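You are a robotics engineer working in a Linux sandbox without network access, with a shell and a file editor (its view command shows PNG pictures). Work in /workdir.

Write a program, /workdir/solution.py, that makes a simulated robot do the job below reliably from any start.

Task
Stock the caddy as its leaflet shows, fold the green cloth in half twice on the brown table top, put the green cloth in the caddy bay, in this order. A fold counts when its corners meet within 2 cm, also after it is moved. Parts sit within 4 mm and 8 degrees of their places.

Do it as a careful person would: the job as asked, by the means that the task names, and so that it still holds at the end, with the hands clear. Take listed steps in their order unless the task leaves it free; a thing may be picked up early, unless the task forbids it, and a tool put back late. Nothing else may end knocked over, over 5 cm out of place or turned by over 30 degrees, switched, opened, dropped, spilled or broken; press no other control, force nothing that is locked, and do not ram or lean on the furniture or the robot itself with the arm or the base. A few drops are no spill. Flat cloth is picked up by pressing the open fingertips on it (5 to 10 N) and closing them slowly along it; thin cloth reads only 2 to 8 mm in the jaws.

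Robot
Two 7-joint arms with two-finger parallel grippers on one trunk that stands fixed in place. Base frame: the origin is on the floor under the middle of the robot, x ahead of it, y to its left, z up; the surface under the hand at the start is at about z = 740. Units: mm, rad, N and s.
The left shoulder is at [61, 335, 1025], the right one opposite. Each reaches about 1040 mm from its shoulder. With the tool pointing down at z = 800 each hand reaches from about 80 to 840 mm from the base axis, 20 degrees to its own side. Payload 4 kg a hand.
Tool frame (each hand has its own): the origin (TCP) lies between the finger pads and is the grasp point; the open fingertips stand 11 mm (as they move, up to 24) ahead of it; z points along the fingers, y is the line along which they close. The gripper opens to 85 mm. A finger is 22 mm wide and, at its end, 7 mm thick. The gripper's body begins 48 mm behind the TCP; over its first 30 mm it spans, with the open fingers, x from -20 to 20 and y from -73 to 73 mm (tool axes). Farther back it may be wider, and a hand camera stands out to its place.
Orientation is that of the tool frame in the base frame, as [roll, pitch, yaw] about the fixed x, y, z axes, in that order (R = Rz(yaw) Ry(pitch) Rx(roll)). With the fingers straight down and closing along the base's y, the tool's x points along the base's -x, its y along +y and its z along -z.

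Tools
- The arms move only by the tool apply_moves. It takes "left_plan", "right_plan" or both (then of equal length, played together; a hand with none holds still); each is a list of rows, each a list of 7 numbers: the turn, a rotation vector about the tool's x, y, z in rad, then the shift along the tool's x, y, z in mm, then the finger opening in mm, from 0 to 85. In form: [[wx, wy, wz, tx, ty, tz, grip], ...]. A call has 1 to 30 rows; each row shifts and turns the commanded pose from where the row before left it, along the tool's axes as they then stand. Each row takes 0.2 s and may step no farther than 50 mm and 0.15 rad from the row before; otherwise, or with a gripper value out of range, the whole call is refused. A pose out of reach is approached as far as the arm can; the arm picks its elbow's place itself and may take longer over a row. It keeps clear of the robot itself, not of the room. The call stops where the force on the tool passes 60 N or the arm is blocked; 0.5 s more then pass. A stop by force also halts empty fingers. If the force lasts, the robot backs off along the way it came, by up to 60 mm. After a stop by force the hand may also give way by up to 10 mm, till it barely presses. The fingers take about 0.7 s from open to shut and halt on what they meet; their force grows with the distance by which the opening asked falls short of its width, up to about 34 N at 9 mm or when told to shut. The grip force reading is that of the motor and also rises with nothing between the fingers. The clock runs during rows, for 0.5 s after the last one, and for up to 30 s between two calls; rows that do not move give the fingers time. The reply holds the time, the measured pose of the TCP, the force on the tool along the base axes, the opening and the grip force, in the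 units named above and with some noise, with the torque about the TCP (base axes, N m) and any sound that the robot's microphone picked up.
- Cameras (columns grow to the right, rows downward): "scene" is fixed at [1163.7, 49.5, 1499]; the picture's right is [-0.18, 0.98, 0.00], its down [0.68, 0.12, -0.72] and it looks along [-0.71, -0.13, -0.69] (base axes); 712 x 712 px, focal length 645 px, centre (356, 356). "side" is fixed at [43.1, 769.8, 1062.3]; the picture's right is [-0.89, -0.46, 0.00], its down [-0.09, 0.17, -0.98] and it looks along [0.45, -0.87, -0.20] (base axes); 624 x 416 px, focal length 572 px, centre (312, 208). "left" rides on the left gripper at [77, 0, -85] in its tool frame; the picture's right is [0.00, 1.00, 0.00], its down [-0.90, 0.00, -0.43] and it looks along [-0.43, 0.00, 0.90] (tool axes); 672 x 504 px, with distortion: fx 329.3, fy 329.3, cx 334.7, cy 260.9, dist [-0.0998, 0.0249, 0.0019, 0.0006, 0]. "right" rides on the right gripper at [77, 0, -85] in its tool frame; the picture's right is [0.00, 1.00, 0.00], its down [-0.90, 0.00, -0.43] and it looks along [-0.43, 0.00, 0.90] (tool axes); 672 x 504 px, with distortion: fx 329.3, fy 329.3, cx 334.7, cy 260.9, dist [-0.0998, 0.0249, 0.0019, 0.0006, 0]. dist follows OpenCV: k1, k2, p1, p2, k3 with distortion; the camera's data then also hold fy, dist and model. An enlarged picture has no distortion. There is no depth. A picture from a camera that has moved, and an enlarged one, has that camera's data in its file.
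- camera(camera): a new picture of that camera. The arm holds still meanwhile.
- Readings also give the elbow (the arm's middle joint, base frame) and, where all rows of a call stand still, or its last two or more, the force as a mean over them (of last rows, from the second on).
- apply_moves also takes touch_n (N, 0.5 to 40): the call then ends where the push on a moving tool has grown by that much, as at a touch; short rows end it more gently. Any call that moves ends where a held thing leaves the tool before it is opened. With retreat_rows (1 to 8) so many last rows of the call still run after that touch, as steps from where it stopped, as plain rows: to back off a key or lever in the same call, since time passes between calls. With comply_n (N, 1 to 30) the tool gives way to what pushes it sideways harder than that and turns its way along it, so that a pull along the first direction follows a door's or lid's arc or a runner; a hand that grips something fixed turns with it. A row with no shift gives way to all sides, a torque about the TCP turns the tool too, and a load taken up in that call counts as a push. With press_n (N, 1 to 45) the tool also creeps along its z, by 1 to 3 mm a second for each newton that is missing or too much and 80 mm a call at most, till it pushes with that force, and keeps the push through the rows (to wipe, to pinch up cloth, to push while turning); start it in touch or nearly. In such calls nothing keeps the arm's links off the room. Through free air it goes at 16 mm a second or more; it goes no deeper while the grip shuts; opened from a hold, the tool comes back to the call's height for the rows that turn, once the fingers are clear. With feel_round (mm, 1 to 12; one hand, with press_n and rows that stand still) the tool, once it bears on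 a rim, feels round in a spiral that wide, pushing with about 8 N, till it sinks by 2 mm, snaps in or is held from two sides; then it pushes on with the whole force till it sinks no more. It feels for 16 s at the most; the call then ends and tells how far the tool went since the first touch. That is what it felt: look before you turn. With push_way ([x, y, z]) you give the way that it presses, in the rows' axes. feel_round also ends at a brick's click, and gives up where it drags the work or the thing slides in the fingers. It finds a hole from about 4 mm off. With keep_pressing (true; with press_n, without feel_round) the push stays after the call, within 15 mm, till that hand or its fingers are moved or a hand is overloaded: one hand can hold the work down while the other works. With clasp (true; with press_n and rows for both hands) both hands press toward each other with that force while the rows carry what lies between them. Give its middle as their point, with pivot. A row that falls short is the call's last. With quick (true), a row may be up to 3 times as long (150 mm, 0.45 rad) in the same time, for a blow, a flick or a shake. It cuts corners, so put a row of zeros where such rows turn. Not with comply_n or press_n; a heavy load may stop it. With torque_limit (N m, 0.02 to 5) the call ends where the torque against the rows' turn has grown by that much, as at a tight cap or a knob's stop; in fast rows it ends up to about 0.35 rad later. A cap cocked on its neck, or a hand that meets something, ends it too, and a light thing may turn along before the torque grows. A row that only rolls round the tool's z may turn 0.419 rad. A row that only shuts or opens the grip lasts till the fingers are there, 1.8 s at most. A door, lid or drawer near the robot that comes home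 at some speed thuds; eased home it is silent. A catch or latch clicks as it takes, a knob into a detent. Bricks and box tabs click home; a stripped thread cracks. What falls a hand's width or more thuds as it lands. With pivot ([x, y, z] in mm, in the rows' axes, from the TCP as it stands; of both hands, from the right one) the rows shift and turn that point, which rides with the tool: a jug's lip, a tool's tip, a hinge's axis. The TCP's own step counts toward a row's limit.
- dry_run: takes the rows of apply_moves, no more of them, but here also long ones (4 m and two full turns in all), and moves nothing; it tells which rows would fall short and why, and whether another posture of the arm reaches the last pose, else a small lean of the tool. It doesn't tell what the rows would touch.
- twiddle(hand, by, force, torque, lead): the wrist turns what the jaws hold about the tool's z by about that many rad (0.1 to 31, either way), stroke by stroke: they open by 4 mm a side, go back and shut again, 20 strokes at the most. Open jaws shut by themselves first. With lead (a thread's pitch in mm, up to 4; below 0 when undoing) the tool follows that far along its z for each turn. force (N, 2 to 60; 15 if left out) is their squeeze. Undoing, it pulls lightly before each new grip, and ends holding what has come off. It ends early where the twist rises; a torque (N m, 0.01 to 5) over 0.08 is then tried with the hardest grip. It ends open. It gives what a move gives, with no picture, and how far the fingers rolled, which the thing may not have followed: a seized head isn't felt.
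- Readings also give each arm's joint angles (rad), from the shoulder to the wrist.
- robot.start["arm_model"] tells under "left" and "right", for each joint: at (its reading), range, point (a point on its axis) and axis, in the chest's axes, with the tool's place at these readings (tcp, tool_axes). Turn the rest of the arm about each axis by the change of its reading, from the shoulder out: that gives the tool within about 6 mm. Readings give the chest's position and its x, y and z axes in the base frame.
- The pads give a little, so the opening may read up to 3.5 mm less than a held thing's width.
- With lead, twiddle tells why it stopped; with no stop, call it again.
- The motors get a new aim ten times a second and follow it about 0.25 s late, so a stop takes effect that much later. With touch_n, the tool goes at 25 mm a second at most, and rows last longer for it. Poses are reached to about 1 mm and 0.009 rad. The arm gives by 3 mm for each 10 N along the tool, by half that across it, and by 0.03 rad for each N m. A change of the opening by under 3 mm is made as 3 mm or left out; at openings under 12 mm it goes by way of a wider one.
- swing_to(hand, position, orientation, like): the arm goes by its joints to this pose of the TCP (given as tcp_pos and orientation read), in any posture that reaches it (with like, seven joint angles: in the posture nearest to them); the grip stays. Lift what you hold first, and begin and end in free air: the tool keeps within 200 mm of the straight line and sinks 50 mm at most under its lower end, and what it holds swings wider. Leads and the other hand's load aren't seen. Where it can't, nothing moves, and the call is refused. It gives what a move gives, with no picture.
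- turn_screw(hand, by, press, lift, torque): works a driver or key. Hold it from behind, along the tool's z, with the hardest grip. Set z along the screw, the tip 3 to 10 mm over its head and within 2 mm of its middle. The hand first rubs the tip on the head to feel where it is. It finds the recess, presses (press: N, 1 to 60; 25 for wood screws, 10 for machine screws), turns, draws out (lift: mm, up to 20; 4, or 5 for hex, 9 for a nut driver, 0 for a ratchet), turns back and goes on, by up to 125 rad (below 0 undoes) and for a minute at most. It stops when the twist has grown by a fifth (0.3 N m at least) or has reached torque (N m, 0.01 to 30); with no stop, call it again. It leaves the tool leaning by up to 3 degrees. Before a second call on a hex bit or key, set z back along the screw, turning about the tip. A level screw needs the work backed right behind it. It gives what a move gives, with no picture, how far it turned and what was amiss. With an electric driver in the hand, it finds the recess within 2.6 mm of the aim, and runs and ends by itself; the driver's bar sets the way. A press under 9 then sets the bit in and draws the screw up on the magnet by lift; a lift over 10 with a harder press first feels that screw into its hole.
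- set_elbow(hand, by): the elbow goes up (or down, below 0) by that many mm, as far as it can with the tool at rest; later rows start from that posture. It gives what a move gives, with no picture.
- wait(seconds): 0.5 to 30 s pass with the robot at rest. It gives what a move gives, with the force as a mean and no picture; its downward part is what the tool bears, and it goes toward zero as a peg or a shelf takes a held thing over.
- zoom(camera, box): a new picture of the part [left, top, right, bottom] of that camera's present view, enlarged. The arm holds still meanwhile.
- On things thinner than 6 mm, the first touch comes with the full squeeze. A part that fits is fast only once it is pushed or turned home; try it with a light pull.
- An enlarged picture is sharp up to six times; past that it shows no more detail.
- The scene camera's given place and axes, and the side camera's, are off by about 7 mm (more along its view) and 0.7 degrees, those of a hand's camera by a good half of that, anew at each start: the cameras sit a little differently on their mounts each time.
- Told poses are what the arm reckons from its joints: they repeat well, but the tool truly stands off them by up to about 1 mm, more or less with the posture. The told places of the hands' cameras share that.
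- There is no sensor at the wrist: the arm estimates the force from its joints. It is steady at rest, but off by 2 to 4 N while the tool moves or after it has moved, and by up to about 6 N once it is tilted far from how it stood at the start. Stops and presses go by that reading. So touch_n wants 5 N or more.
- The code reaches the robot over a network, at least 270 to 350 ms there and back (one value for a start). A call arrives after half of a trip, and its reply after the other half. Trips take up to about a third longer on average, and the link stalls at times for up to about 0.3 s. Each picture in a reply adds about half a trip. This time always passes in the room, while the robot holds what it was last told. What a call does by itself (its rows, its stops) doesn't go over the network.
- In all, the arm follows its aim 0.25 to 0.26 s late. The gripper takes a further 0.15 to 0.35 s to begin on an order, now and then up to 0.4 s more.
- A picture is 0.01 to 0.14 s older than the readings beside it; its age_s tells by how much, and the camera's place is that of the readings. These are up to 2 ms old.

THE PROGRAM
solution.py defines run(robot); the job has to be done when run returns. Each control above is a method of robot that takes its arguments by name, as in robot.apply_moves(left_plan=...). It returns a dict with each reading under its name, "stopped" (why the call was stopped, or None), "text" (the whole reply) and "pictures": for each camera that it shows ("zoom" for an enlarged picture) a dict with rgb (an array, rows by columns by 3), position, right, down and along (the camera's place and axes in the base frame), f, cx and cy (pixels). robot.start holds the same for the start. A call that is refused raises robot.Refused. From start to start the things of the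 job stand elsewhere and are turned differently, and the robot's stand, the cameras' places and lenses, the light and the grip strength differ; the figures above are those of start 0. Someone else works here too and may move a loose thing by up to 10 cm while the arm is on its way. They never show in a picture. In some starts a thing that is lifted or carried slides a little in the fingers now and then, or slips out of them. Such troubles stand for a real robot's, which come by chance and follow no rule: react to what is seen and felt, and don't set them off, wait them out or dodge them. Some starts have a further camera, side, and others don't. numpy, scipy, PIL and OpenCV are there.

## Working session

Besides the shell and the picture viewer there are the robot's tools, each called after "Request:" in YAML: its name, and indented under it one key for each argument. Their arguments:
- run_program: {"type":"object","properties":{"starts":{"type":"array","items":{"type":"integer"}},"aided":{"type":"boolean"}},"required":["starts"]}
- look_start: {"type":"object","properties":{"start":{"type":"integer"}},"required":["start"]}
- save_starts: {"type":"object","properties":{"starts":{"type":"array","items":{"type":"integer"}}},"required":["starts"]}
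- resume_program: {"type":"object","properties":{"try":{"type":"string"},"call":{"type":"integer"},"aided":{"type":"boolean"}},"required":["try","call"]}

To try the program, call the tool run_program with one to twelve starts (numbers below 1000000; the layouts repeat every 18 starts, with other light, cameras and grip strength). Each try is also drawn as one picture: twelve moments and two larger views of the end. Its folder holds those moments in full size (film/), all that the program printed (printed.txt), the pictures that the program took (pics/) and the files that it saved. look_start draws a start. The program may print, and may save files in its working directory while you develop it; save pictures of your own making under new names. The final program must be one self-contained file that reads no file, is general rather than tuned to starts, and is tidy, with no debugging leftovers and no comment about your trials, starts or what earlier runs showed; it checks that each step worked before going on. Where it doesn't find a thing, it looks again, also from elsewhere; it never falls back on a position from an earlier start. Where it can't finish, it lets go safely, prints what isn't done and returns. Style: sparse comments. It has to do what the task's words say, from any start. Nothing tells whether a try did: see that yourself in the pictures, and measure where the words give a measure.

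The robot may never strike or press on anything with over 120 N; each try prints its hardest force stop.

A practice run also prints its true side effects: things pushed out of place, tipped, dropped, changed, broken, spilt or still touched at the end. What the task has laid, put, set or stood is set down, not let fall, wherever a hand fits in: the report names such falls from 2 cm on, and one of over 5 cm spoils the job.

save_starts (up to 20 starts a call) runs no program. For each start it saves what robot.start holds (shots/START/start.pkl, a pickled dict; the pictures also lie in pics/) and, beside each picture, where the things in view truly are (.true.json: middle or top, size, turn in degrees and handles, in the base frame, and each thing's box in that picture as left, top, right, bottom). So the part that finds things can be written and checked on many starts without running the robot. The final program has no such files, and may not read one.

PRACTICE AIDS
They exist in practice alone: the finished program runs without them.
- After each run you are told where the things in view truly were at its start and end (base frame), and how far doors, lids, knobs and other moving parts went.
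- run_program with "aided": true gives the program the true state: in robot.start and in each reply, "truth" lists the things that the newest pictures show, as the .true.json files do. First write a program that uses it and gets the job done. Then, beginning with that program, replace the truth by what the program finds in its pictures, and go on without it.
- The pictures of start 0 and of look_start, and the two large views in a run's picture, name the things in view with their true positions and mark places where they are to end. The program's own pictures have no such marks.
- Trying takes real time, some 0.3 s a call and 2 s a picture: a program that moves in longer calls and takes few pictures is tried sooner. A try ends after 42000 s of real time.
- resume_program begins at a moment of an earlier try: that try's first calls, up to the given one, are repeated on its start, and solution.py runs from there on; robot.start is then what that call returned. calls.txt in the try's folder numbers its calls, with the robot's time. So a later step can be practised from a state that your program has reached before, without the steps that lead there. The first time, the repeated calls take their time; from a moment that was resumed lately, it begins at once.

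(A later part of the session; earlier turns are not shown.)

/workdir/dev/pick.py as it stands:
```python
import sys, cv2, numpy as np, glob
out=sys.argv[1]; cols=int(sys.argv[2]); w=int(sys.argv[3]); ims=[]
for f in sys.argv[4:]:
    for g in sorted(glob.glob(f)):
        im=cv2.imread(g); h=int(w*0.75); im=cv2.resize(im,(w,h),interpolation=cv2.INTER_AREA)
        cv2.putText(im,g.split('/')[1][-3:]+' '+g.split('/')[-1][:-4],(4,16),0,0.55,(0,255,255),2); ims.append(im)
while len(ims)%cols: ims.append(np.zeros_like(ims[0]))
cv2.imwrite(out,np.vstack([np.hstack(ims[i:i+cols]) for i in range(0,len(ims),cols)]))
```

View /workdir/dev/a.png

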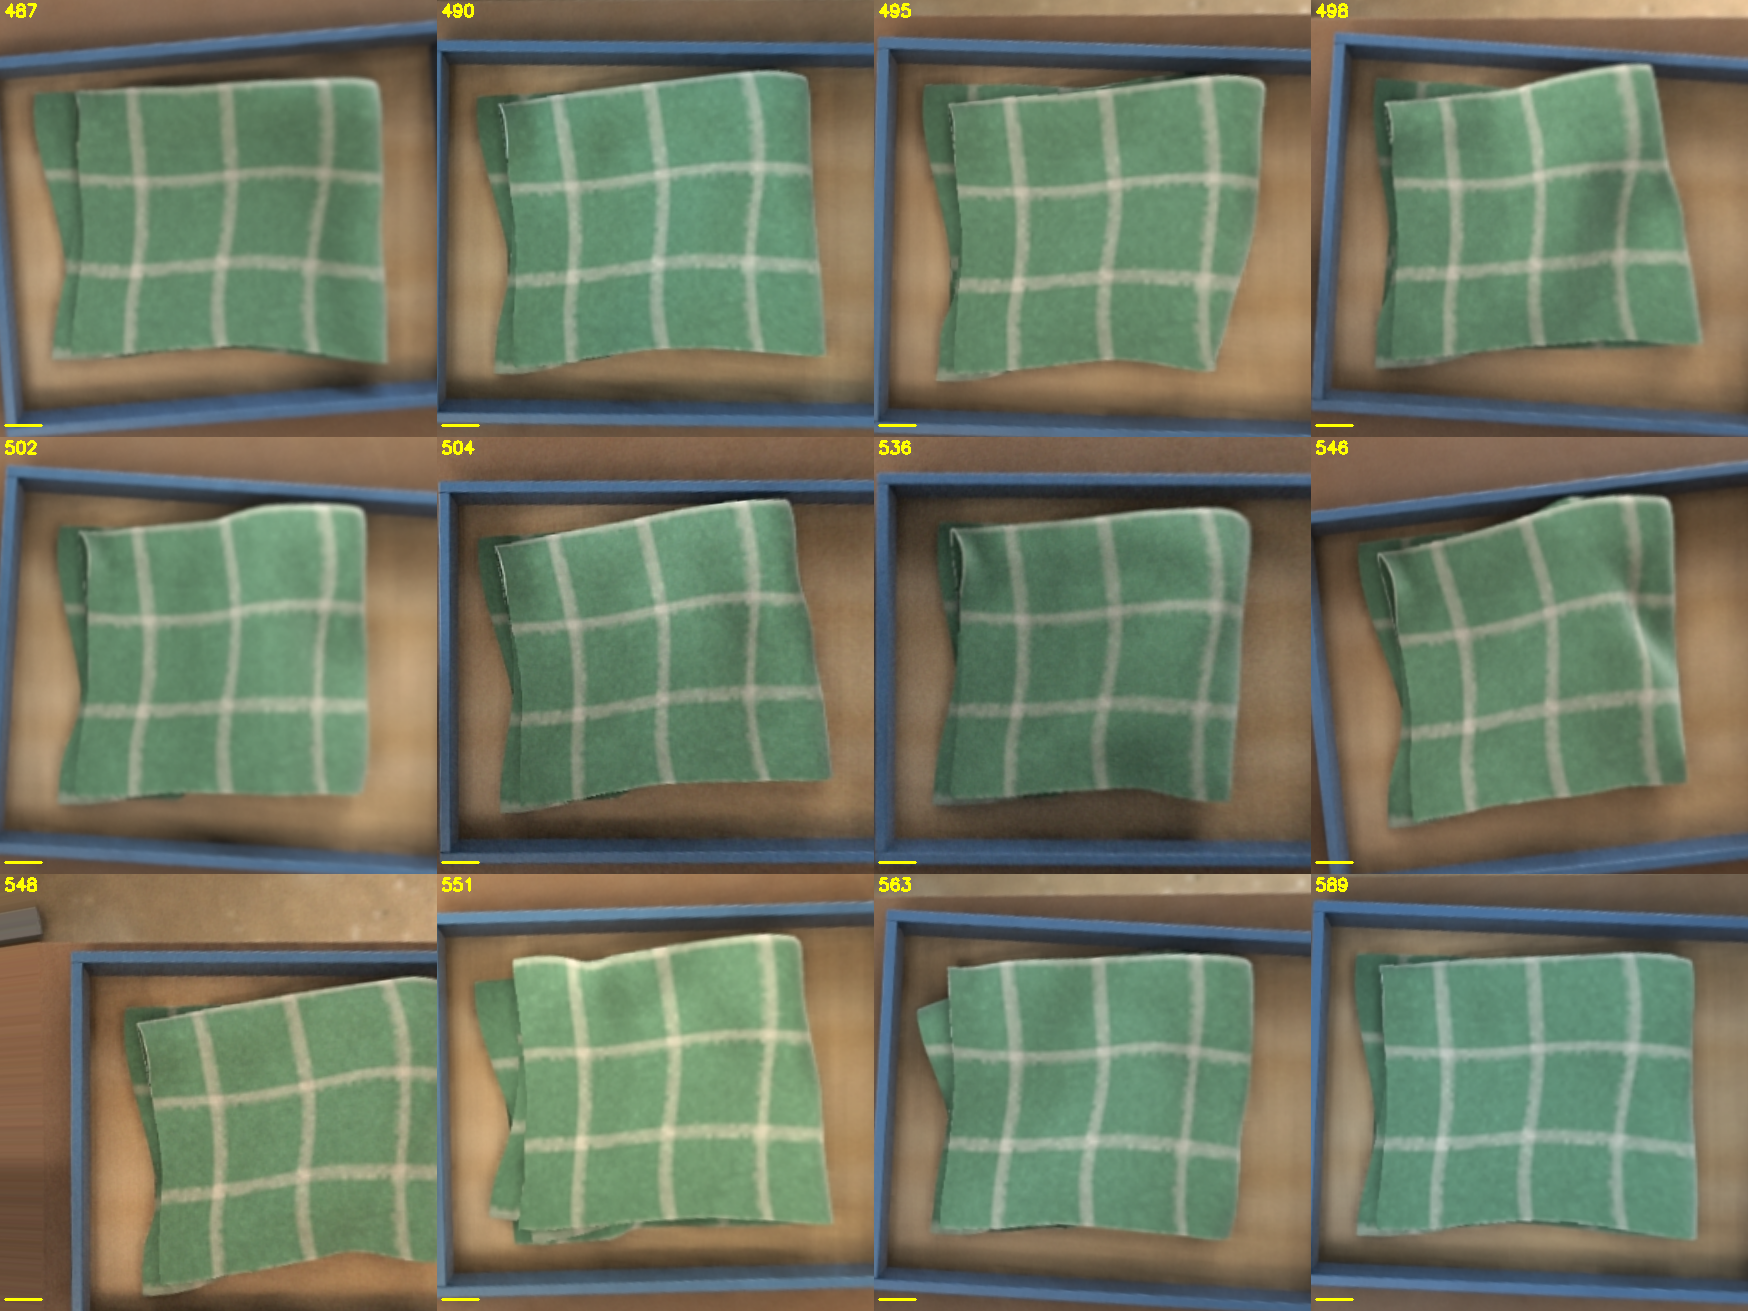

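```bash
cd /workdir; grep -n "STEP fold the cloth once" -A70 runs/063_start551/log.txt | cut -c1-220 | grep -v -E "VAR|FLAP"; ls runs/063_start551/pics | grep png | tr '\n' ' '; echo; grep -n "STEP fold the cloth once" -A90 runs/063_start563/log.txt | cut -c1-200 | grep -E "STEP|fold1|fold2|pushed|clamped|jaws|hung|over |laid|bay|mishap|Mishap|overhang"; grep -i -E "mishap|STEP" runs/063_start563/log.txt | head -20; grep -i -E "mishap|STEP" runs/063_start546/log.txt | head
```

```text
51:STEP fold the cloth once t 100.1 wall 319
52-cloth [-2.9  1.6 -1.8 -1.9  0.7 -0.4  1.2  2.2] [-0.1 -0.5  6.4 -0.4 -0.1 -0.1]
53-  edge 13.4 [329.6  95.6 740. ] [57.  -0.3  0. ]
54-plan 0.0 [465.8 -29.5   0. ]
55-  unmoved 5730 0.9917696 0.0
56-  unmoved 6540 0.9361761 0.0
57-pinch left [524.4 249.  765.4] F [-0.2  0.1  6.8] w 3.2 2.6
58-pinch right [566.4 -50.4 765.4] F [ 0.4 -1.6  8. ] w 2.8 5.3
59-fold1 [[311, -207, 740], [303, -194, 735], [361, 166, 741], [357, 154, 743]] [ 16  13 364 365 376 352] 761.0 0.53 t 154.7 wall 680
60-seen 2 55592 [-19.5  49.5 118.2  45.2 180.  406.7  29.4 418. ]
61-STEP fold it again t 163.6 wall 704
62-seen 2 55582 [-19.1  48.7 118.1  45.9 179.5 407.   29.2 418.6]
63-  overhang 24.1 -0.0
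64-  unmoved 2621 0.8239758 0.0
65-  jaws 2.8 20.3 [ 2.8 -2.1  3.4] [ 0.4 -0.9  1.3] [-15.8  48.2 -22.9  62.2  31.  421.5  27.1 409.5] [ -7.2  73.9 745.5]
66-clamped [[312, -207, 751], [305, -193, 753], [361, 166, 741], [357, 154, 743]] [ 16  13 364 364 376 351] 760.0 0.53 t 182.8 wall 781
67-PLAN [0.17340535114849584, 0.9848505390124264] [297.9113606610542, -197.12260804956026] [433.9167982680178, -170.51758951017058] [320.7717117554672, -181.35032127879802] [428.5412323824145, -201.0479562195558] [[308.7
68-pinch left [ 432.6 -174.8  765.6] F [-1.7 -3.4  9.1] w 11.2 20.0
69-GOAL [482.1812310728985, 115.7071438766315] [374.25524681027576, 140.28298297006708] [509.398821637693, 150.59598751312166] [359.19369299806016, 163.03689889589754]
72-arc3 [[362, 13, 897], [348, 10, 897], [363, 161, 741], [360, 150, 743]] [ 14  12 206 218 215 208] 906.0 0.3 t 196.8 wall 909
73-  seen [[ 2.4 -5.3  0. ]
74- [ 3.6 -5.2  0. ]] -1.1849995525257668
75-GOAL [485.67418522243264, 110.36673993282852] [377.7858986720114, 135.1075477493998] [511.76427732907996, 145.31355183293732] [362.7591486894488, 157.88446321571314]
78-end1 [[377, 159, 762], [367, 154, 767], [362, 160, 741], [358, 149, 743]] [12 12 29 27 26 26] 776.0 0.27 t 200.8 wall 944
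79-DRAG 3.5 -0.9 10.8
80-GOAL [485.83033314951126, 113.40662217257153] [377.39462451354314, 135.625691433406] [511.4545006909507, 148.9304517163448] [361.8409986468288, 158.04612442646618]
83-DRAG2 8.2 -3.5
84-down [[376, 158, 762], [367, 153, 767], [359, 159, 741], [356, 148, 743]] [11 12 29 28 27 27] 776.0 0.26 t 202.4 wall 960
85-fold2 [[370, 162, 743], [358, 151, 747], [359, 159, 741], [357, 148, 743]] [17 11 19 10 12  5] 775.0 0.27 t 210.2 wall 1026
86-seen 4 28197 [ -8.6 231.6 161.1 234.1 179.  409.3  26.2 412.9]
87-STEP lay it in the bay t 229.5 wall 1072
88-seen 4 28241 [ -8.8 232.3 161.3 233.9 179.  409.4  26.1 412.5]
89-  overhang -18.9 -0.1
90-  slide [-41.6   4.5   0. ] z 754.5 [-0.9 -1.5  7.7]
91-  slid [ 1.3 -0.9 10.7] [ 1.2 -2.9  3.2]
92-pushed [[325, 168, 740], [313, 156, 744], [313, 159, 734], [310, 147, 738]] [17 13 26 10 16 11] 775.0 0.27 t 243.5 wall 1136
93-seen 4 28788 [-41.5 232.  126.3 243.2 131.9 421.2 -16.  416.5]
94-  overhang 21.3 -0.02
95-  slide [-5.   0.8  0. ] z 754.7 [ 1.6 -2.   5.5]
96-  slid [ 0.7 -0.7 10.6] [ 1.9 -1.6  2.2]
97-pushed [[319, 168, 738], [306, 155, 740], [308, 158, 729], [305, 146, 733]] [18 13 27 12 17 11] 775.0 0.27 t 255.2 wall 1187
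98-seen 4 28559 [-45.8 234.5 122.3 244.9 124.6 422.7 -21.  415.3]
99-  overhang 28.6 -0.0
100-  unmoved 2778 0.9322073 0.0
101-  jaws 4.4 19.4 [ 2.6 -2.9  1.4] [ 0.8 -0.4 -0.3] [-12.  424.3 -20.9 409.2 -25.  411.2 -23.9 401.2] [ -1.5 375.4 745.5]
102-clamped [[318, 169, 750], [309, 154, 761], [305, 156, 750], [306, 146, 756]] [21 12 27 12 18 10] 775.0 0.27 t 276.6 wall 1261
104-hung [[451, 138, 980], [457, 123, 993], [448, 126, 992], [451, 115, 994]] [21 12 27 10 17 10] 994.0 0.12 t 282.9 wall 1328
106-  caddy [ 0.2 -0.3  0. ]
107-over [[626, -479, 980], [608, -482, 993], [613, -477, 992], [602, -480, 994]] [22 12 28  7 18  6] 994.0 0.11 t 291.3 wall 1427
109-laid [[683, -303, 766], [668, -308, 785], [672, -296, 776], [662, -302, 782]] [25 13 26 16 16  9] 785.0 0.25 t 298.5 wall 1518
111-  force [1.9 0.7 3.4]
112-bay [[684, -295, 747], [668, -289, 751], [670, -280, 747], [660, -281, 749]] [18 10 28 10 21 11] 780.0 0.27 t 304.0 wall 1573
113-inbay 27373 1.0 [-87.4 -89.    8. ] [104.7  77.4   8. ]
000_left.png 000_right.png 000_scene.png 000_side.png 006_right.png 008_right.png 011_right.png 014_right.png 016_right.png 021_right.png 024_right.png 030_right.png 032_right.png 035_right.png 040_right.png 042_right.png 049_right.png 051_right.png 054_right.png 059_right.png 062_right.png 068_right.png 070_scene.png 071_side.png 073_left.png 076_left.png 079_left.png 083_left.png 084_right.png 100_left.png 102_left.png 106_right.png 109_right.png 112_right.png 119_left.png 122_left.png 124_left.png 129_right.png 136_left.png 139_left.png 141_left.png 150_left.png 159_left.png 162_right.png 166_right.png 168_right.png 174_right.png 175_zoom.png 177_zoom.png 183_right.png 
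114:STEP fold the cloth once t 246.6 wall 779
122-fold1 [[351, -57, 735], [355, -49, 733], [412, 310, 741], [409, 304, 742]] [  9   7 366 364 372 357] 755.0 0.54 t 306.0 wall 1056
124-STEP fold it again t 315.5 wall 1080
126-  overhang 27.0 0.0
128-  jaws 2.4 41.1 [ 2.1 -0.1  4.5] [ 0.5 -0.7  1.2] [-29.3  55.3 -25.2  63.3  32.9 420.9  29.9 414.9] [ -8.1  80.1 745.5]
129-clamped [[352, -56, 756], [356, -48, 752], [412, 310, 741], [409, 304, 742]] [ 10   7 365 363 371 356] 756.0 0.54 t 335.4 wall 1136
144-fold2 [[402, 307, 742], [406, 302, 745], [420, 307, 741], [416, 301, 742]] [ 7  7 15 15 18 10] 774.0 0.27 t 362.3 wall 1429
146-STEP lay it in the bay t 381.8 wall 1477
148-  overhang -15.9 -0.27
151-pushed [[350, 308, 738], [355, 306, 741], [367, 311, 738], [365, 304, 738]] [ 6  7 16 13 17 11] 774.0 0.27 t 396.2 wall 1560
153-  overhang 25.0 0.0
155-  jaws 4.0 40.7 [ 2.8 -0.7  4.6] [ 1.1 -0.   1.8] [-29.  423.3 -25.1 421.3 -14.1 421.2 -14.1 415.2] [ -4.4 378.1 745.5]
156-clamped [[350, 312, 757], [354, 310, 758], [365, 310, 746], [365, 304, 748]] [ 5  6 19 16 19 16] 774.0 0.27 t 418.3 wall 1633
158-hung [[505, 283, 993], [507, 279, 991], [496, 280, 975], [502, 274, 976]] [ 5  9 19 19 20 17] 993.0 0.11 t 425.0 wall 1723
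159-FLAP hung [[52, 3, -11], [48, 4, -10], [45, -8, 5], [39, -2, 3]]
161-over [[672, -346, 993], [668, -348, 991], [672, -340, 975], [663, -344, 976]] [ 5 10 19 18 19 16] 993.0 0.1 t 433.9 wall 1851
162-FLAP over [[51, 1, -11], [47, 3, -10], [46, -6, 6], [38, -2, 3]]
163-laid [[746, -172, 781], [740, -175, 783], [733, -160, 757], [734, -181, 768]] [ 7 24 20 31 30 17] 783.0 0.24 t 441.0 wall 1930
164-FLAP laid [[52, -2, -10], [46, 2, -11], [35, -24, 0], [36, 0, 2]]
166-bay [[747, -156, 747], [741, -160, 752], [735, -158, 747], [730, -159, 749]] [ 9  5 17  8 12 11] 775.0 0.26 t 446.0 wall 1961
167-inbay 26170 1.0 [-75.3 -94.8   8. ] [111.2  71.1   8. ]
STEP find the caddy t 0.0 wall 0
STEP seat the filler tub t 26.2 wall 77
MISHAP a move was stopped: stopped in row 9 (right hand): the held thing left the tool; the commanded pose is now the measured one
MISHAP a move was stopped: stopped in row 5 (right hand): the held thing left the tool; the commanded pose is now the measured one
STEP seat the roller sleeve t 196.7 wall 599
STEP seat the stain bottle t 221.5 wall 690
STEP fold the cloth once t 246.6 wall 779
STEP fold it again t 315.5 wall 1080
STEP lay it in the bay t 381.8 wall 1477
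STEP find the caddy t 0.0 wall 0
STEP seat the filler tub t 26.7 wall 80
STEP seat the roller sleeve t 52.4 wall 161
MISHAP a move was stopped: stopped in row 5 (right hand): the held thing left the tool; the commanded pose is now the measured one
STEP seat the stain bottle t 115.3 wall 360
STEP fold the cloth once t 140.9 wall 443
STEP fold it again t 207.9 wall 845
STEP lay it in the bay t 275.3 wall 1227
```

```bash
cd /workdir; python3 dev/pick.py dev/b.png 3 620 runs/063_start551/pics/{102_left,106_right,141_left}.png runs/062_start551/pics/$(ls runs/062_start551/pics | grep left.png | sed -n 7p) runs/063_start548/pics/$(ls runs/063_start548/pics | grep left.png | sed -n 7p) runs/063_start563/pics/$(ls runs/063_start563/pics | grep right.png | tail -1); grep -h -E "^pinch (left|right)|^fold1" runs/063_*/log.txt | cut -c1-150
```

```text
pinch left [583.3 373.9 765.4] F [-1.9  1.5  7.1] w 2.8 4.1
pinch right [616.6  82.4 764.9] F [-0.2  2.1  6.8] w 3.2 2.6
fold1 [[401, -45, 733], [403, -38, 732], [463, 319, 741], [461, 315, 742]] [  7   5 365 362 369 358] 755.0 0.53 t 216.9 wall 851
pinch left [536.1 -16.4 765.8] F [-4.  -3.3 10.7] w 11.3 21.9
pinch left [594.4 254.2 765.7] F [ 0.8 -1.5  7.6] w 2.4 6.1
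pinch right [572.6 -45.6 765.4] F [-0.2 -1.   6.6] w 2.4 5.6
fold1 [[301, -207, 738], [306, -198, 734], [365, 159, 741], [361, 154, 742]] [ 11   6 366 362 372 356] 755.0 0.54 t 177.1 wall 784
pinch left [ 440.3 -176.5  765.6] F [-1.4 -4.   9.6] w 10.9 33.6
pinch left [554.4 275.  765. ] F [-1.9 -0.6  6.6] w 2.7 4.5
pinch right [624.3 -18.4 765.1] F [-2.4 -0.3  7.1] w 2.7 4.3
fold1 [[349, -161, 734], [354, -153, 731], [414, 205, 741], [411, 199, 742]] [ 10   7 365 363 372 357] 755.0 0.53 t 155.0 wall 663
pinch left [ 485.5 -132.5  765.2] F [-3.9 -2.5  9.4] w 10.9 30.5
pinch left [504.1 300.8 765.6] F [-0.4 -0.3  7.2] w 2.7 5.2
pinch right [566.4   5.9 766.3] F [ 0.6 -0.1  6.9] w 2.7 6.2
fold1 [[299, -152, 733], [304, -142, 729], [365, 214, 741], [361, 208, 742]] [ 12   7 365 361 372 355] 755.0 0.53 t 163.2 wall 740
pinch left [ 434.7 -123.4  765.8] F [-1.1 -2.1 10.6] w 10.9 29.7
pinch left [566.9 324.9 765.8] F [-0.7 -1.8  5.7] w 2.4 16.4
pinch right [601.2  22.1 765.4] F [ 0.5 -0.3  7. ] w 2.7 4.0
fold1 [[352, -136, 740], [357, -129, 736], [414, 230, 741], [412, 224, 743]] [  9   7 365 364 371 357] 755.0 0.54 t 173.2 wall 760
pinch left [ 493.2 -105.4  765.7] F [-4.  -3.  10.1] w 10.5 37.3
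pinch left [547.9 277.  765.7] F [ 1.  -1.1  6.8] w 2.0 28.0
pinch right [541.6 -25.  765. ] F [-1.9 -0.6  7. ] w 2.0 27.9
fold1 [[301, -152, 738], [307, -145, 734], [364, 214, 741], [362, 209, 742]] [ 10   5 366 364 371 358] 755.0 0.54 t 169.6 wall 704
pinch left [ 440.4 -122.8  766.1] F [-1.4 -2.9 10.4] w 10.9 27.9
pinch left [597.9 356.9 765.8] F [-0.9  0.9  7.9] w 2.4 7.8
pinch right [617.1  55.2 765.6] F [-3.3  0.1  7.9] w 2.4 7.7
fold1 [[401, -109, 736], [406, -101, 735], [463, 258, 741], [461, 252, 742]] [  9   6 366 364 372 357] 755.0 0.54 t 158.9 wall 724
pinch left [540.9 -80.7 766.1] F [-2.5 -2.6 10.2] w 11.1 21.7
pinch left [520.  249.4 765.3] F [-0.7  0.3  7.9] w 2.8 3.0
pinch right [525.6 -52.5 765.1] F [0.4 0.2 7.2] w 2.0 29.7
fold1 [[301, -188, 736], [305, -179, 732], [363, 178, 741], [360, 172, 742]] [ 11   7 365 362 371 355] 755.0 0.54 t 198.9 wall 828
pinch left [ 439.4 -156.9  765.6] F [-2.1 -3.4  9.3] w 10.9 30.0
pinch left [514.9 284.8 765.4] F [-1.   0.8  7.7] w 2.8 4.7
pinch right [546.2 -15.4 764.8] F [-2.2 -3.2  7.9] w 2.8 4.3
fold1 [[301, -181, 739], [307, -174, 735], [362, 186, 741], [359, 180, 742]] [ 10   7 366 364 372 358] 755.0 0.54 t 156.8 wall 683
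pinch left [ 439.7 -150.3  765.7] F [-1.8 -0.6  9.4] w 10.5 39.7
pinch left [524.4 249.  765.4] F [-0.2  0.1  6.8] w 3.2 2.6
pinch right [566.4 -50.4 765.4] F [ 0.4 -1.6  8. ] w 2.8 5.3
fold1 [[311, -207, 740], [303, -194, 735], [361, 166, 741], [357, 154, 743]] [ 16  13 364 365 376 352] 761.0 0.53 t 154.7 wall 680
pinch left [ 432.6 -174.8  765.6] F [-1.7 -3.4  9.1] w 11.2 20.0
pinch left [570.9 398.4 765.6] F [0.7 0.6 6.8] w 2.4 6.4
pinch right [566.3  96.  765.4] F [ 0.4 -0.6  7.3] w 2.4 7.9
fold1 [[351, -57, 735], [355, -49, 733], [412, 310, 741], [409, 304, 742]] [  9   7 366 364 372 357] 755.0 0.54 t 306.0 wall 1056
pinch left [490.3 -24.6 765.8] F [ 0.7 -3.9 10.5] w 10.4 36.1
pinch left [563.9 262.6 765.3] F [-1.3  0.5  7.7] w 2.0 33.7
pinch right [600.2 -36.5 765.3] F [-0.7  0.9  6. ] w 2.7 5.0
fold1 [[349, -202, 735], [354, -194, 732], [413, 164, 741], [410, 158, 742]] [ 10   7 365 363 372 357] 755.0 0.53 t 162.0 wall 736
pinch left [ 486.3 -173.2  765.8] F [-4.8 -4.4  9.3] w 10.5 29.7
```

View /workdir/dev/b.png

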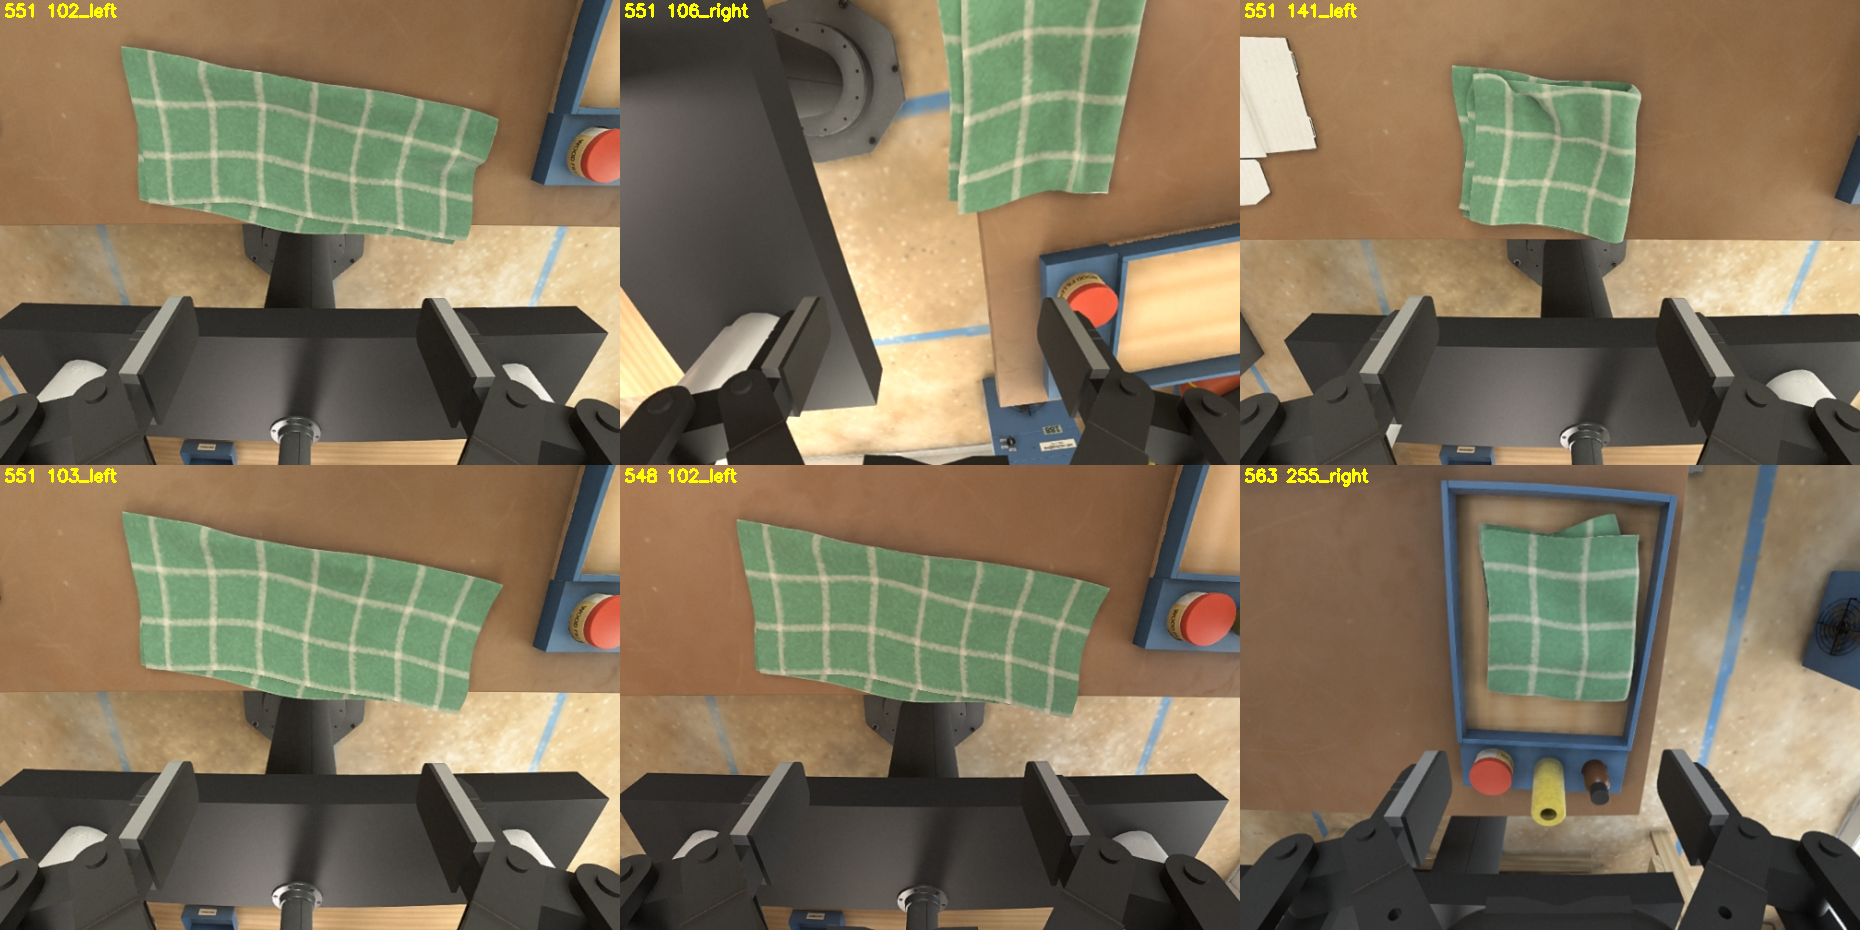

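```bash
cd /workdir && cmp solution.py dev/final_062.py && echo same && cat src/g_fold.py
```

```text
same


# ---------------------------------------------------------------- folding

def edgewise(turn, pitch, skew, roll=0):
    """Axes of a hand that points along `turn` and down by `pitch`, with one finger over the other."""
    return (rotation(turn * Z) @ rotation(pitch * Y) @ rotation(-roll * X) @ rotation(skew * Z)
            @ rotation(-np.pi / 2 * Y) @ attitude(-np.pi / 2))


class Folding:
    """Folds the cloth with its free edges toward the table's front edge, where a finger gets under all layers.

    `away` and `left` are the table's axes; `origin` lies on the front edge, in line with the caddy's left side."""
    SLANT, INSET = 0.17, 40
    # The second fold: share of the way, height, the left hand's lean and the right hand's roll.
    ARC = ((0.05, 27, -0.05, 0.25), (0.225, 82, 0, 0.9), (0.425, 118, 0, 1.5), (0.575, 118, 0.24, 2),
           (0.8, 75, 0.48, 2.6), (0.96, 27, 0.6, 3), (1, 14, 0.6, np.pi))

    def __init__(self, rig, stocking):
        self.rig, self.stocking = rig, stocking
        self.origin, self.away, self.left, self.turn, self.place = None, X, Y, 0.0, None

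    def point(self, away, left, z):
        return at(self.origin + away * self.away + left * self.left, z)

    def own(self, points):
        return (points - self.origin) @ rotation(self.turn * Z)

    def note_edge(self, point, normal):
        self.away, self.left, self.turn = normal, np.cross(Z, normal), angle_of(normal)
        corners = [self.stocking.caddy.point(*np.multiply(Caddy.HALF, s), 0) for s in product((-1, 1), repeat=2)]
        self.origin = at(point, 0) + self.left * max((corner - point) @ self.left for corner in corners)

    def find(self, height):
        """Brings the left camera over the cloth and gives its picture."""
        arm = self.rig.left
        places = [at((600, y), TABLE) for y in (150, 400, -100)]
        if self.place is None:
            self.place = spot_cloth(self.rig.fixed_views())
        if arm.grip < 85:
            arm.go(dict(grip=85))
        for _ in range(6):
            place = places[0] if self.place is None else self.place
            view = arm.look_at(place, self.turn + np.pi, height)
            self.place = spot_cloth([view])
            if self.place is None:
                places.append(places.pop(0))
            elif dist(self.place, place) < 45:
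                return view
        raise Failed('the cloth was not found')

    def survey(self):
        """Pictures of the flat cloth from three sides set the left camera's mount. Gives a Sheet and the corners."""
        arm, view = self.rig.left, self.find(470)
        sheet = Sheet(view, self.place)
        views = [arm.look_at(sheet.centre, sheet.turn() + k * np.pi / 2, 470) for k in (1, 3)]
        corners = calibrate_on_cloth([sheet] + [Sheet(v, self.place) for v in views], arm.mount)
        if corners is not None and AIDED(self.rig): note('cloth', (corners - true_corners(self.rig))[:, :2].ravel(), arm.mount * [1, 1, 1, 57, 57, 57])  #dev
        edge = front_edge([view, *views], self.place)
        if corners is None or edge is None:
            raise Mishap("the flat cloth and the table's edge could not be measured")
        self.note_edge(*edge)
        return Sheet(view, self.place), corners

    def measure(self, layers):
        """The folded cloth's outline and corners, once it is seen to have the size that so many layers make."""
        for height in (320, 360, 420):
            sheet = Sheet(self.find(height), self.place, TABLE + 4)
            corners = sheet.corners(self.turn)
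            note('seen', layers, sheet.area, self.own(corners)[:, :2].ravel())  #dev
            if np.isfinite(corners).all() and 0.85 < sheet.area * layers / CLOTH.prod() < 1.25:
                return sheet, corners
        raise Failed(f'the cloth does not lie in {layers} even layers')

    def retried(self, step, tries=4):
        """Runs a step that takes hold of the cloth; after a mishap it lets go and begins it again."""
        for left_over in reversed(range(tries)):
            try:
                return step(left_over)
            except Mishap as mishap:
                note('MISHAP', mishap); self.rig.fixed_views()  #dev
                if not left_over:
                    raise
                self.rig.withdraw()

    def pinch(self, arms, opening, force, still=None):
        """Presses the open fingertips on the cloth and closes them along it; the finger toward `still` stays put."""
        self.rig.play({arm: [[0] * 6 + [opening]] * 3 for arm in arms}, press_n=force)
        widths = [*np.linspace(opening, 12, int((opening - 12) / 6) + 2), 0]
        plans = {}
        for arm in arms:
            side = 0 if still is None else np.sign(arm.axes[:, 1] @ still)
            plans[arm] = [[0, 0, 0, 0, side * (a - b) / 2, tip_reach(a) - tip_reach(b) - 0.01, b]
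                          for a, b in zip(widths, widths[1:])] + [[0] * 7] * 3
        self.rig.play(plans, press_n=force)
        for a in arms: note('pinch', a.name, a.position, 'F', a.read('contact_force'), 'w', a.width, a.read('finger_force'))  #dev
        self.rig.play({arm: [[0, 0, 0, 0, 0, -force, 0]] for arm in arms})

    def check_held(self, arms):
        if min(arm.width for arm in arms) < 1.2:
            raise Mishap('the cloth is not in the jaws')

    def slide(self, start, turn, end, end_turn, layers):
        """Presses the left hand's open fingertips on the cloth and slides it over the table."""
        arm = self.rig.left
        arm.fly(at(start, 830), turn + np.pi, grip=85)
        arm.go(dict(tip=at(start, 760)), dict(tip=at(start, TABLE + layers + 0.5)), step=20)
        self.rig.play({arm: [[0] * 6 + [85]] * 3}, press_n=5)
        note('  slide', end - start, 'z', arm.position[2], arm.read('contact_force'))  #dev
        arm.go(dict(to=at(end, arm.position[2]), yaw=end_turn + np.pi), step=6, turn=0.03, rest=2, press_n=5)
        note('  slid', arm.position - end, arm.read('contact_force'))  #dev
        self.rig.play({arm: [[0, 0, 0, 0, 0, -8, 85]]})
        arm.go(dict(by=60 * Z), step=20)

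    def bring_near(self):
        """Draws the flat cloth toward the robot if it lies far out, which also pulls out rucks. Gives the survey."""
        sheet, corners = self.survey()
        spot = (2 * corners[0] + corners[3]) / 3 + 35 * self.away
        room = self.own(spot)[0] - 60
        if room < 25 or self.rig.right.reaches(at(corners[:2].mean(0) + 40 * self.left, 800), -np.pi / 2):
            return sheet, corners
        self.slide(spot, self.turn, spot - room * self.away, self.turn, 1)
        gaps(self.rig, 'drawn')  #dev
        self.place = self.place - room * self.away
        return self.survey()

    def take_middle(self, _):
        """Both hands pinch the middle line. Gives their poses for laying it down, and where the strip will lie."""
        rig, left, right = self.rig, self.rig.left, self.rig.right
        sheet, corners = self.bring_near()
        across, sides = unit(corners[2:].mean(0) - corners[:2].mean(0)), {left: 1, right: -1}
        middle = corners.mean(0)
        grips = {arm: sheet.edge(middle, s * across) - 32 * s * across for arm, s in sides.items()}
        # Where a ruck shortens the middle line, the hands part and draw it taut.
        crease, half = self.point(137, 250 - 137 * self.SLANT, 0), max(dist(*grips.values()) / 2, CLOTH[1] / 2 - 31.5)
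        turn = self.turn - self.SLANT
        inward, along = heading(turn), heading(turn + np.pi / 2)
        out = next((out for out in np.arange(0, 0.6, 0.1)
                    if right.reaches(at(grips[right], 800), -np.pi / 2, -out * across)
                    and right.reaches(at(crease - half * along, 800), -np.pi / 2, 0.25 * inward - out * along)), 0.6)
        outs = {left: 0, right: out}
        note('plan', out, crease)  #dev
        for arm in sides:
            lean = -outs[arm] * across
            arm.fly(arm.pulled_in(at(grips[arm], 860) + 100 * lean, lean), angle_of(-across), lean, grip=40)
        if not all(sheet.unmoved(arm.look(), grips[arm], 170) for arm in sides):
            raise Mishap('the cloth is not where it was')
        rig.go({arm: [dict(tip=at(grips[arm], z + 11 * outs[arm])) for z in (770, 745)] for arm in sides})
        self.pinch(sides, 40, 7)
        self.check_held(sides)
        rig.go({arm: [dict(by=28 * Z)] for arm in sides}, step=25)
        self.check_held(sides)
        path = ((215, 900), (215, 890), (170, 868), (135, 852), (66, 793), (0, 744))
        return {arm: [dict(tip=at(crease - short * inward + s * (half - 11 * outs[arm]) * along, z),
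                           yaw=turn - np.pi / 2, lean=0.25 * inward - outs[arm] * along) for short, z in path]
                for arm, s in sides.items()}, crease - 76 * inward

    def first_fold(self):
        """Lifts the middle line till the halves hang together, and lays them down, drawing away from the robot."""
        rig = self.rig
        rig.right.park()
        paths, self.place = self.retried(self.take_middle)
        rig.go(paths, step=20)
        rig.go({arm: [dict(grip=25)] for arm in paths})
        inward = heading(self.turn - self.SLANT)
        rig.go({arm: [dict(by=35 * Z + 12 * inward), dict(by=60 * Z - 25 * inward)] for arm in paths}, step=35)
        gaps(rig, 'fold1')  #dev
        rig.right.park()
        self.measure(2)

    def bring_out(self, layers, inset, slant, least, most):
        """Slides the folded cloth till its near edge stands out over the table's by `least` to `most`.

        This is measured `inset` from its left end (below 0: from its right). Gives the outline, corners and point."""
        for _ in range(6):
            sheet, corners = self.measure(layers)
            askew = wrap(sheet.turn() - self.turn + slant, np.pi / 2)
            turn = self.turn - slant + askew
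            inward, along = heading(turn), heading(turn + np.pi / 2)
            point = sheet.edge(corners[3 if inset > 0 else 0] + 40 * inward - inset * along, -inward)
            overhang = -self.own(point)[0]
            note('  overhang', round(overhang, 1), round(askew, 2))  #dev
            if least < overhang < most and abs(askew) < 0.13:
                return sheet, corners, point
            lever = max(46, overhang + 20) * inward - np.sign(inset) * 41 * along
            shift = (overhang - (least + most) / 2) * self.away
            self.slide(point + lever, turn, point + shift + rotation(-askew * Z) @ lever, turn - askew, layers)
            gaps(self.rig, 'pushed')  #dev
            self.place = self.place + shift
        raise Failed("the cloth could not be slid over the table's edge")

    def clamp(self, sheet, point, turn, skew):
        """The right hand scoops up the edge that stands out here and shuts on it.

        Gives the fingertips' place, and the hand's picture of that edge from before."""
        arm, side = self.rig.right, self.own(point)[1]
        axes = edgewise(turn, 0.45, skew)
        tip = self.point(-1.5 - 11 * abs(axes[:, 0] @ self.away), side, 745.5)

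        def lower_finger(back, z, pitch, grip):
            up = rotation(turn * Z) @ rotation(pitch * Y) @ Z
            return dict(tip=at(tip - back * self.away, z) + grip / 2 * up, axes=edgewise(turn, pitch, skew), grip=grip)

        arm.fly(arm.pulled_in(at(tip - 30 * self.away, CRUISE + 30)), turn - np.pi / 2, grip=85)
        view = arm.look()
        if not sheet.unmoved(view, point, 110):
            raise Mishap('the cloth is not where it was')
        arm.go(lower_finger(50, 765, 0.85, 85), lower_finger(43, 704, 0.58, 85))
        arm.go(lower_finger(8, 704, 0.45, 85), step=12)
        arm.look()  #dev
        # The finger keeps off the table's lip until it has risen past it.
        arm.go(lower_finger(7, 714, 0.45, 85), lower_finger(3, 720, 0.45, 85),
               *[lower_finger(2, 743 - 0.45 * max(grip - 30, 0), 0.45, grip) for grip in range(78, 11, -6)],
               dict(tip=tip, grip=0), rest=5)
        note('  jaws', arm.width, arm.read('finger_force'), arm.read('contact_force'), arm.position + 24 * arm.axes[:, 2] - tip, AIDED(self.rig) and self.own(true_corners(self.rig))[:, :2].ravel(), self.own(tip))  #dev
        gaps(self.rig, 'clamped'); arm.look()  #dev
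        self.check_held([arm])
        return tip, view

    def take_end(self, _):
        """The right hand clamps the strip's two right corners, the left pinches that end.

        Gives the strip's corners, and the hands' way across for given corners of its left end."""
        left, right, inset = self.rig.left, self.rig.right, 41
        sheet, corners, point = self.bring_out(2, -24, self.SLANT, 12, 38)
        across = unit(corners[2] - corners[1])
        inward = np.cross(across, Z)
        turn, skew = angle_of(inward), -0.42 if corners[3][1] < 230 else -0.55
        crease = sheet.edge(corners[0] + 60 * across + 20 * inward, inward)
        held = sheet.edge(crease - 20 * inward + 100 * across, -across) + inset * across
        start = held - (inset + 21) / 2 * across
        left.fly(at(start + 40 * inward + 240 * across, 930), turn + np.pi, grip=inset + 21)
        tip, view = self.clamp(sheet, point, turn, skew)
        # The right corners droop over the table's edge, so their place is reckoned from the crease and the sides.
        close, inner = Sheet(view, self.place, TABLE + 4), corners[1] - 80 * inward + 40 * across
        end = np.mean([close.edge(inner + k * inward, -across) for k in range(-30, 31, 15)], 0)
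        corner = (close.edge(inner, inward) @ inward - 150) * inward + ((end + corners[3]) @ across / 2 - 186) * across
        left.go(dict(to=at(start, 830)), dict(tip=at(start, 749), lean=-0.04 * across))
        note('PLAN', across[:2].tolist(), corner[:2].tolist(), held[:2].tolist(), tip[:2].tolist(), start[:2].tolist(), corners[:, :2].round(1).tolist())  #dev
        self.pinch([left], inset + 21, 10, across)
        self.check_held([left, right])
        self.place = corners[3] + 76 * inward - 91 * across

        def paths(far, near):
            swing = rotation(angle_of(far - near) * Z - angle_of(corners[2] - corners[3]) * Z)
            # The pinch has gathered some of the cloth, which comes out again as it is let go.
            mirrored = [p - corner - 2 * ((p - corner) @ across) * across + extra
                        for p, extra in ((held, 24.5 * across), (tip, -0.3 * across - inward))]
            shifts = [near + swing @ offset - p for p, offset in zip((held, tip), mirrored)]
            note('GOAL', (held + shifts[0])[:2].tolist(), (tip + shifts[1])[:2].tolist(), far[:2].tolist(), near[:2].tolist())  #dev
            return {left: [dict(tip=at(held + share * shifts[0], 743 + z), lean=lean * across)
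                           for share, z, lean, _ in self.ARC],
                    right: [dict(tip=at(tip + share * shifts[1], 745 + 1.12 * z),
                                 axes=edgewise(turn, 0.45 + 0.2 * np.sin(roll), skew, roll))
                            for share, z, _, roll in self.ARC]}

        return corners, paths

    def second_fold(self):
        """Turns the strip's right end over onto its left end."""
        rig, left, right = self.rig, self.rig.left, self.rig.right
        corners, paths = self.retried(self.take_end)
        turn, side = angle_of(corners[2] - corners[1]) - np.pi / 2, corners[2:]
        across = heading(turn + np.pi / 2)
        rig.go({arm: path[:4] for arm, path in paths(*side).items()}, step=20)
        # Pinching and lifting drag the lower half along a little: aim at where it lies now.
        seen = Sheet(left.look(masked=False), side.mean(0), TABLE + 4, 125).corners(self.turn)[2:]
        gaps(rig, 'arc3'); note('  seen', seen - side, dist(*seen) - dist(*side))  #dev
        if abs(dist(*seen) - dist(*side)) < 8 and dist(seen[1], side[1]) < 60:
            side = seen
        rig.go({arm: path[4:] for arm, path in paths(*side).items()}, step=20)
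        gaps(rig, 'down')  #dev
        left.go(dict(grip=20))
        left.go(dict(by=35 * across + 15 * Z), dict(by=10 * across + 100 * Z), step=15)
        right.go(dict(grip=16, by=2 * Z), rest=2)
        right.go(dict(by=10 * across - 32 * heading(turn) + 12 * Z), step=10)
        gaps(rig, 'fold2'); right.look()  #dev
        up = self.point(-10, 70 - self.origin[1], 880)
        right.go(dict(by=60 * Z),
                 *[dict(tip=up, axes=edgewise(turn, 1.35 - 0.17 * k, 0, 0.7 * k)) for k in (3, 2, 1, 0)])
        right.park()
        self.measure(4)

    def take_pile(self, left_over):
        """The right hand clamps all four layers near the corners. Gives the fingertips' place and the hand's skew."""
        arm, more = self.rig.right, 3 * (left_over < 3)
        sheet, _, point = self.bring_out(4, self.INSET, 0, 22 + more, 32 + more)
        self.rig.left.park()
        skew = np.arcsin(max(point[1] - 170, self.stocking.caddy.bay[0] - self.INSET - 570, 0) / 334)
        tip, _ = self.clamp(sheet, point, self.turn, skew)
        # Four layers read about 4 mm, a little less in a harder grip.
        if left_over and not 4.5 - arm.read('finger_force') / 40 < arm.width < 7.5:
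            raise Mishap('the four layers are not flat in the jaws')
        return tip, skew

    def stow(self):
        """Lets the pile hang from its free edges, turns it along the bay, and draws it in over the right wall."""
        arm, length, high = self.rig.right, 127, 252 - 0.75 * self.INSET
        rig = self.rig  #dev
        tip, skew = self.retried(self.take_pile)
        side = self.own(tip)[1]
        flap(rig, 'clamp')  #dev

        def hold(tip, tilt, turn):
            return dict(tip=tip, axes=edgewise(turn, np.pi / 2 - tilt, skew))

        def over_bay(left, z, tilt, share):
            caddy = self.stocking.caddy
            along = wrap(caddy.pose[2], np.pi)
            place = caddy.bay + rotation(along * Z) @ [share * (81 - self.INSET), left, z]
            return hold(place, tilt, along - np.pi / 2)

        arm.go(*[hold(self.point(0.9 * length * (1 - np.cos(a)), side, 746 + (length + 5) * np.sin(a)),
                      min(1.65 - a, 1.1), self.turn) for a in np.linspace(0.2, 1.5, 6)], step=20)
        start, entry = self.point(0.85 * length, side, Caddy.FLOOR + high), over_bay(170, high, 0.1, 0.3)
        arm.go(hold(start + 0.1 * (entry['tip'] - start), 0.1, self.turn), step=20, rest=3)
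        gaps(rig, 'hung'); flap(rig, 'hung')  #dev
        arm.go(entry, step=25, turn=0.1, rest=3)
        arm.go(over_bay(-122, high, 0.1, -0.3), step=25, rest=3)
        self.check_held([arm])
        self.stocking.follow([arm.look()])
        gaps(rig, 'over'); flap(rig, 'over'); peek(rig, self.stocking.caddy.bay + 100 * Z, 190)  #dev
        # Drawn in on a diagonal, the pile spreads to its full width.
        path = ((-122, high, 0.1, -0.3), (-122, 160, 0.1, -0.3), (-90, 125, 0.25, -0.3), (-50, 95, 0.45, -0.2),
                (0, 63, 0.55, 0.2), (50, 32, 0.55, 0.75), (length - 84, 14, 0.55, 1.25))
        arm.go(*[over_bay(*p) for p in path], step=15)
        gaps(rig, 'laid'); flap(rig, 'laid'); note('  force', arm.read('contact_force')); peek(rig, self.stocking.caddy.bay + 100 * Z, 190)  #dev
        arm.go(dict(grip=22), rest=2)
        arm.go(dict(by=-35 * arm.axes[:, 2]), dict(by=10 * Y + 70 * Z), step=12)
        gaps(rig, 'bay')  #dev
        arm.go(dict(grip=85))
        self.check_stowed()

    def check_stowed(self):
        caddy = self.stocking.caddy
        sheet = Sheet(self.rig.right.look_at(caddy.bay, np.pi, 320), caddy.bay, Caddy.FLOOR + 8)
        own = caddy.own(sheet.points) - caddy.own(caddy.bay)
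        inside = (abs(own[:, :2]) < np.add([(Caddy.BAY[1] - Caddy.BAY[0]) / 2, Caddy.BAY[2]], 5)).all(1).mean()
        note('inbay', sheet.area, round(inside, 3), own.min(0), own.max(0))  #dev
        if inside < 0.95 or not 0.7 < 4 * sheet.area / CLOTH.prod() < 1.25:
            raise Failed('the cloth does not lie neatly in the bay')
```

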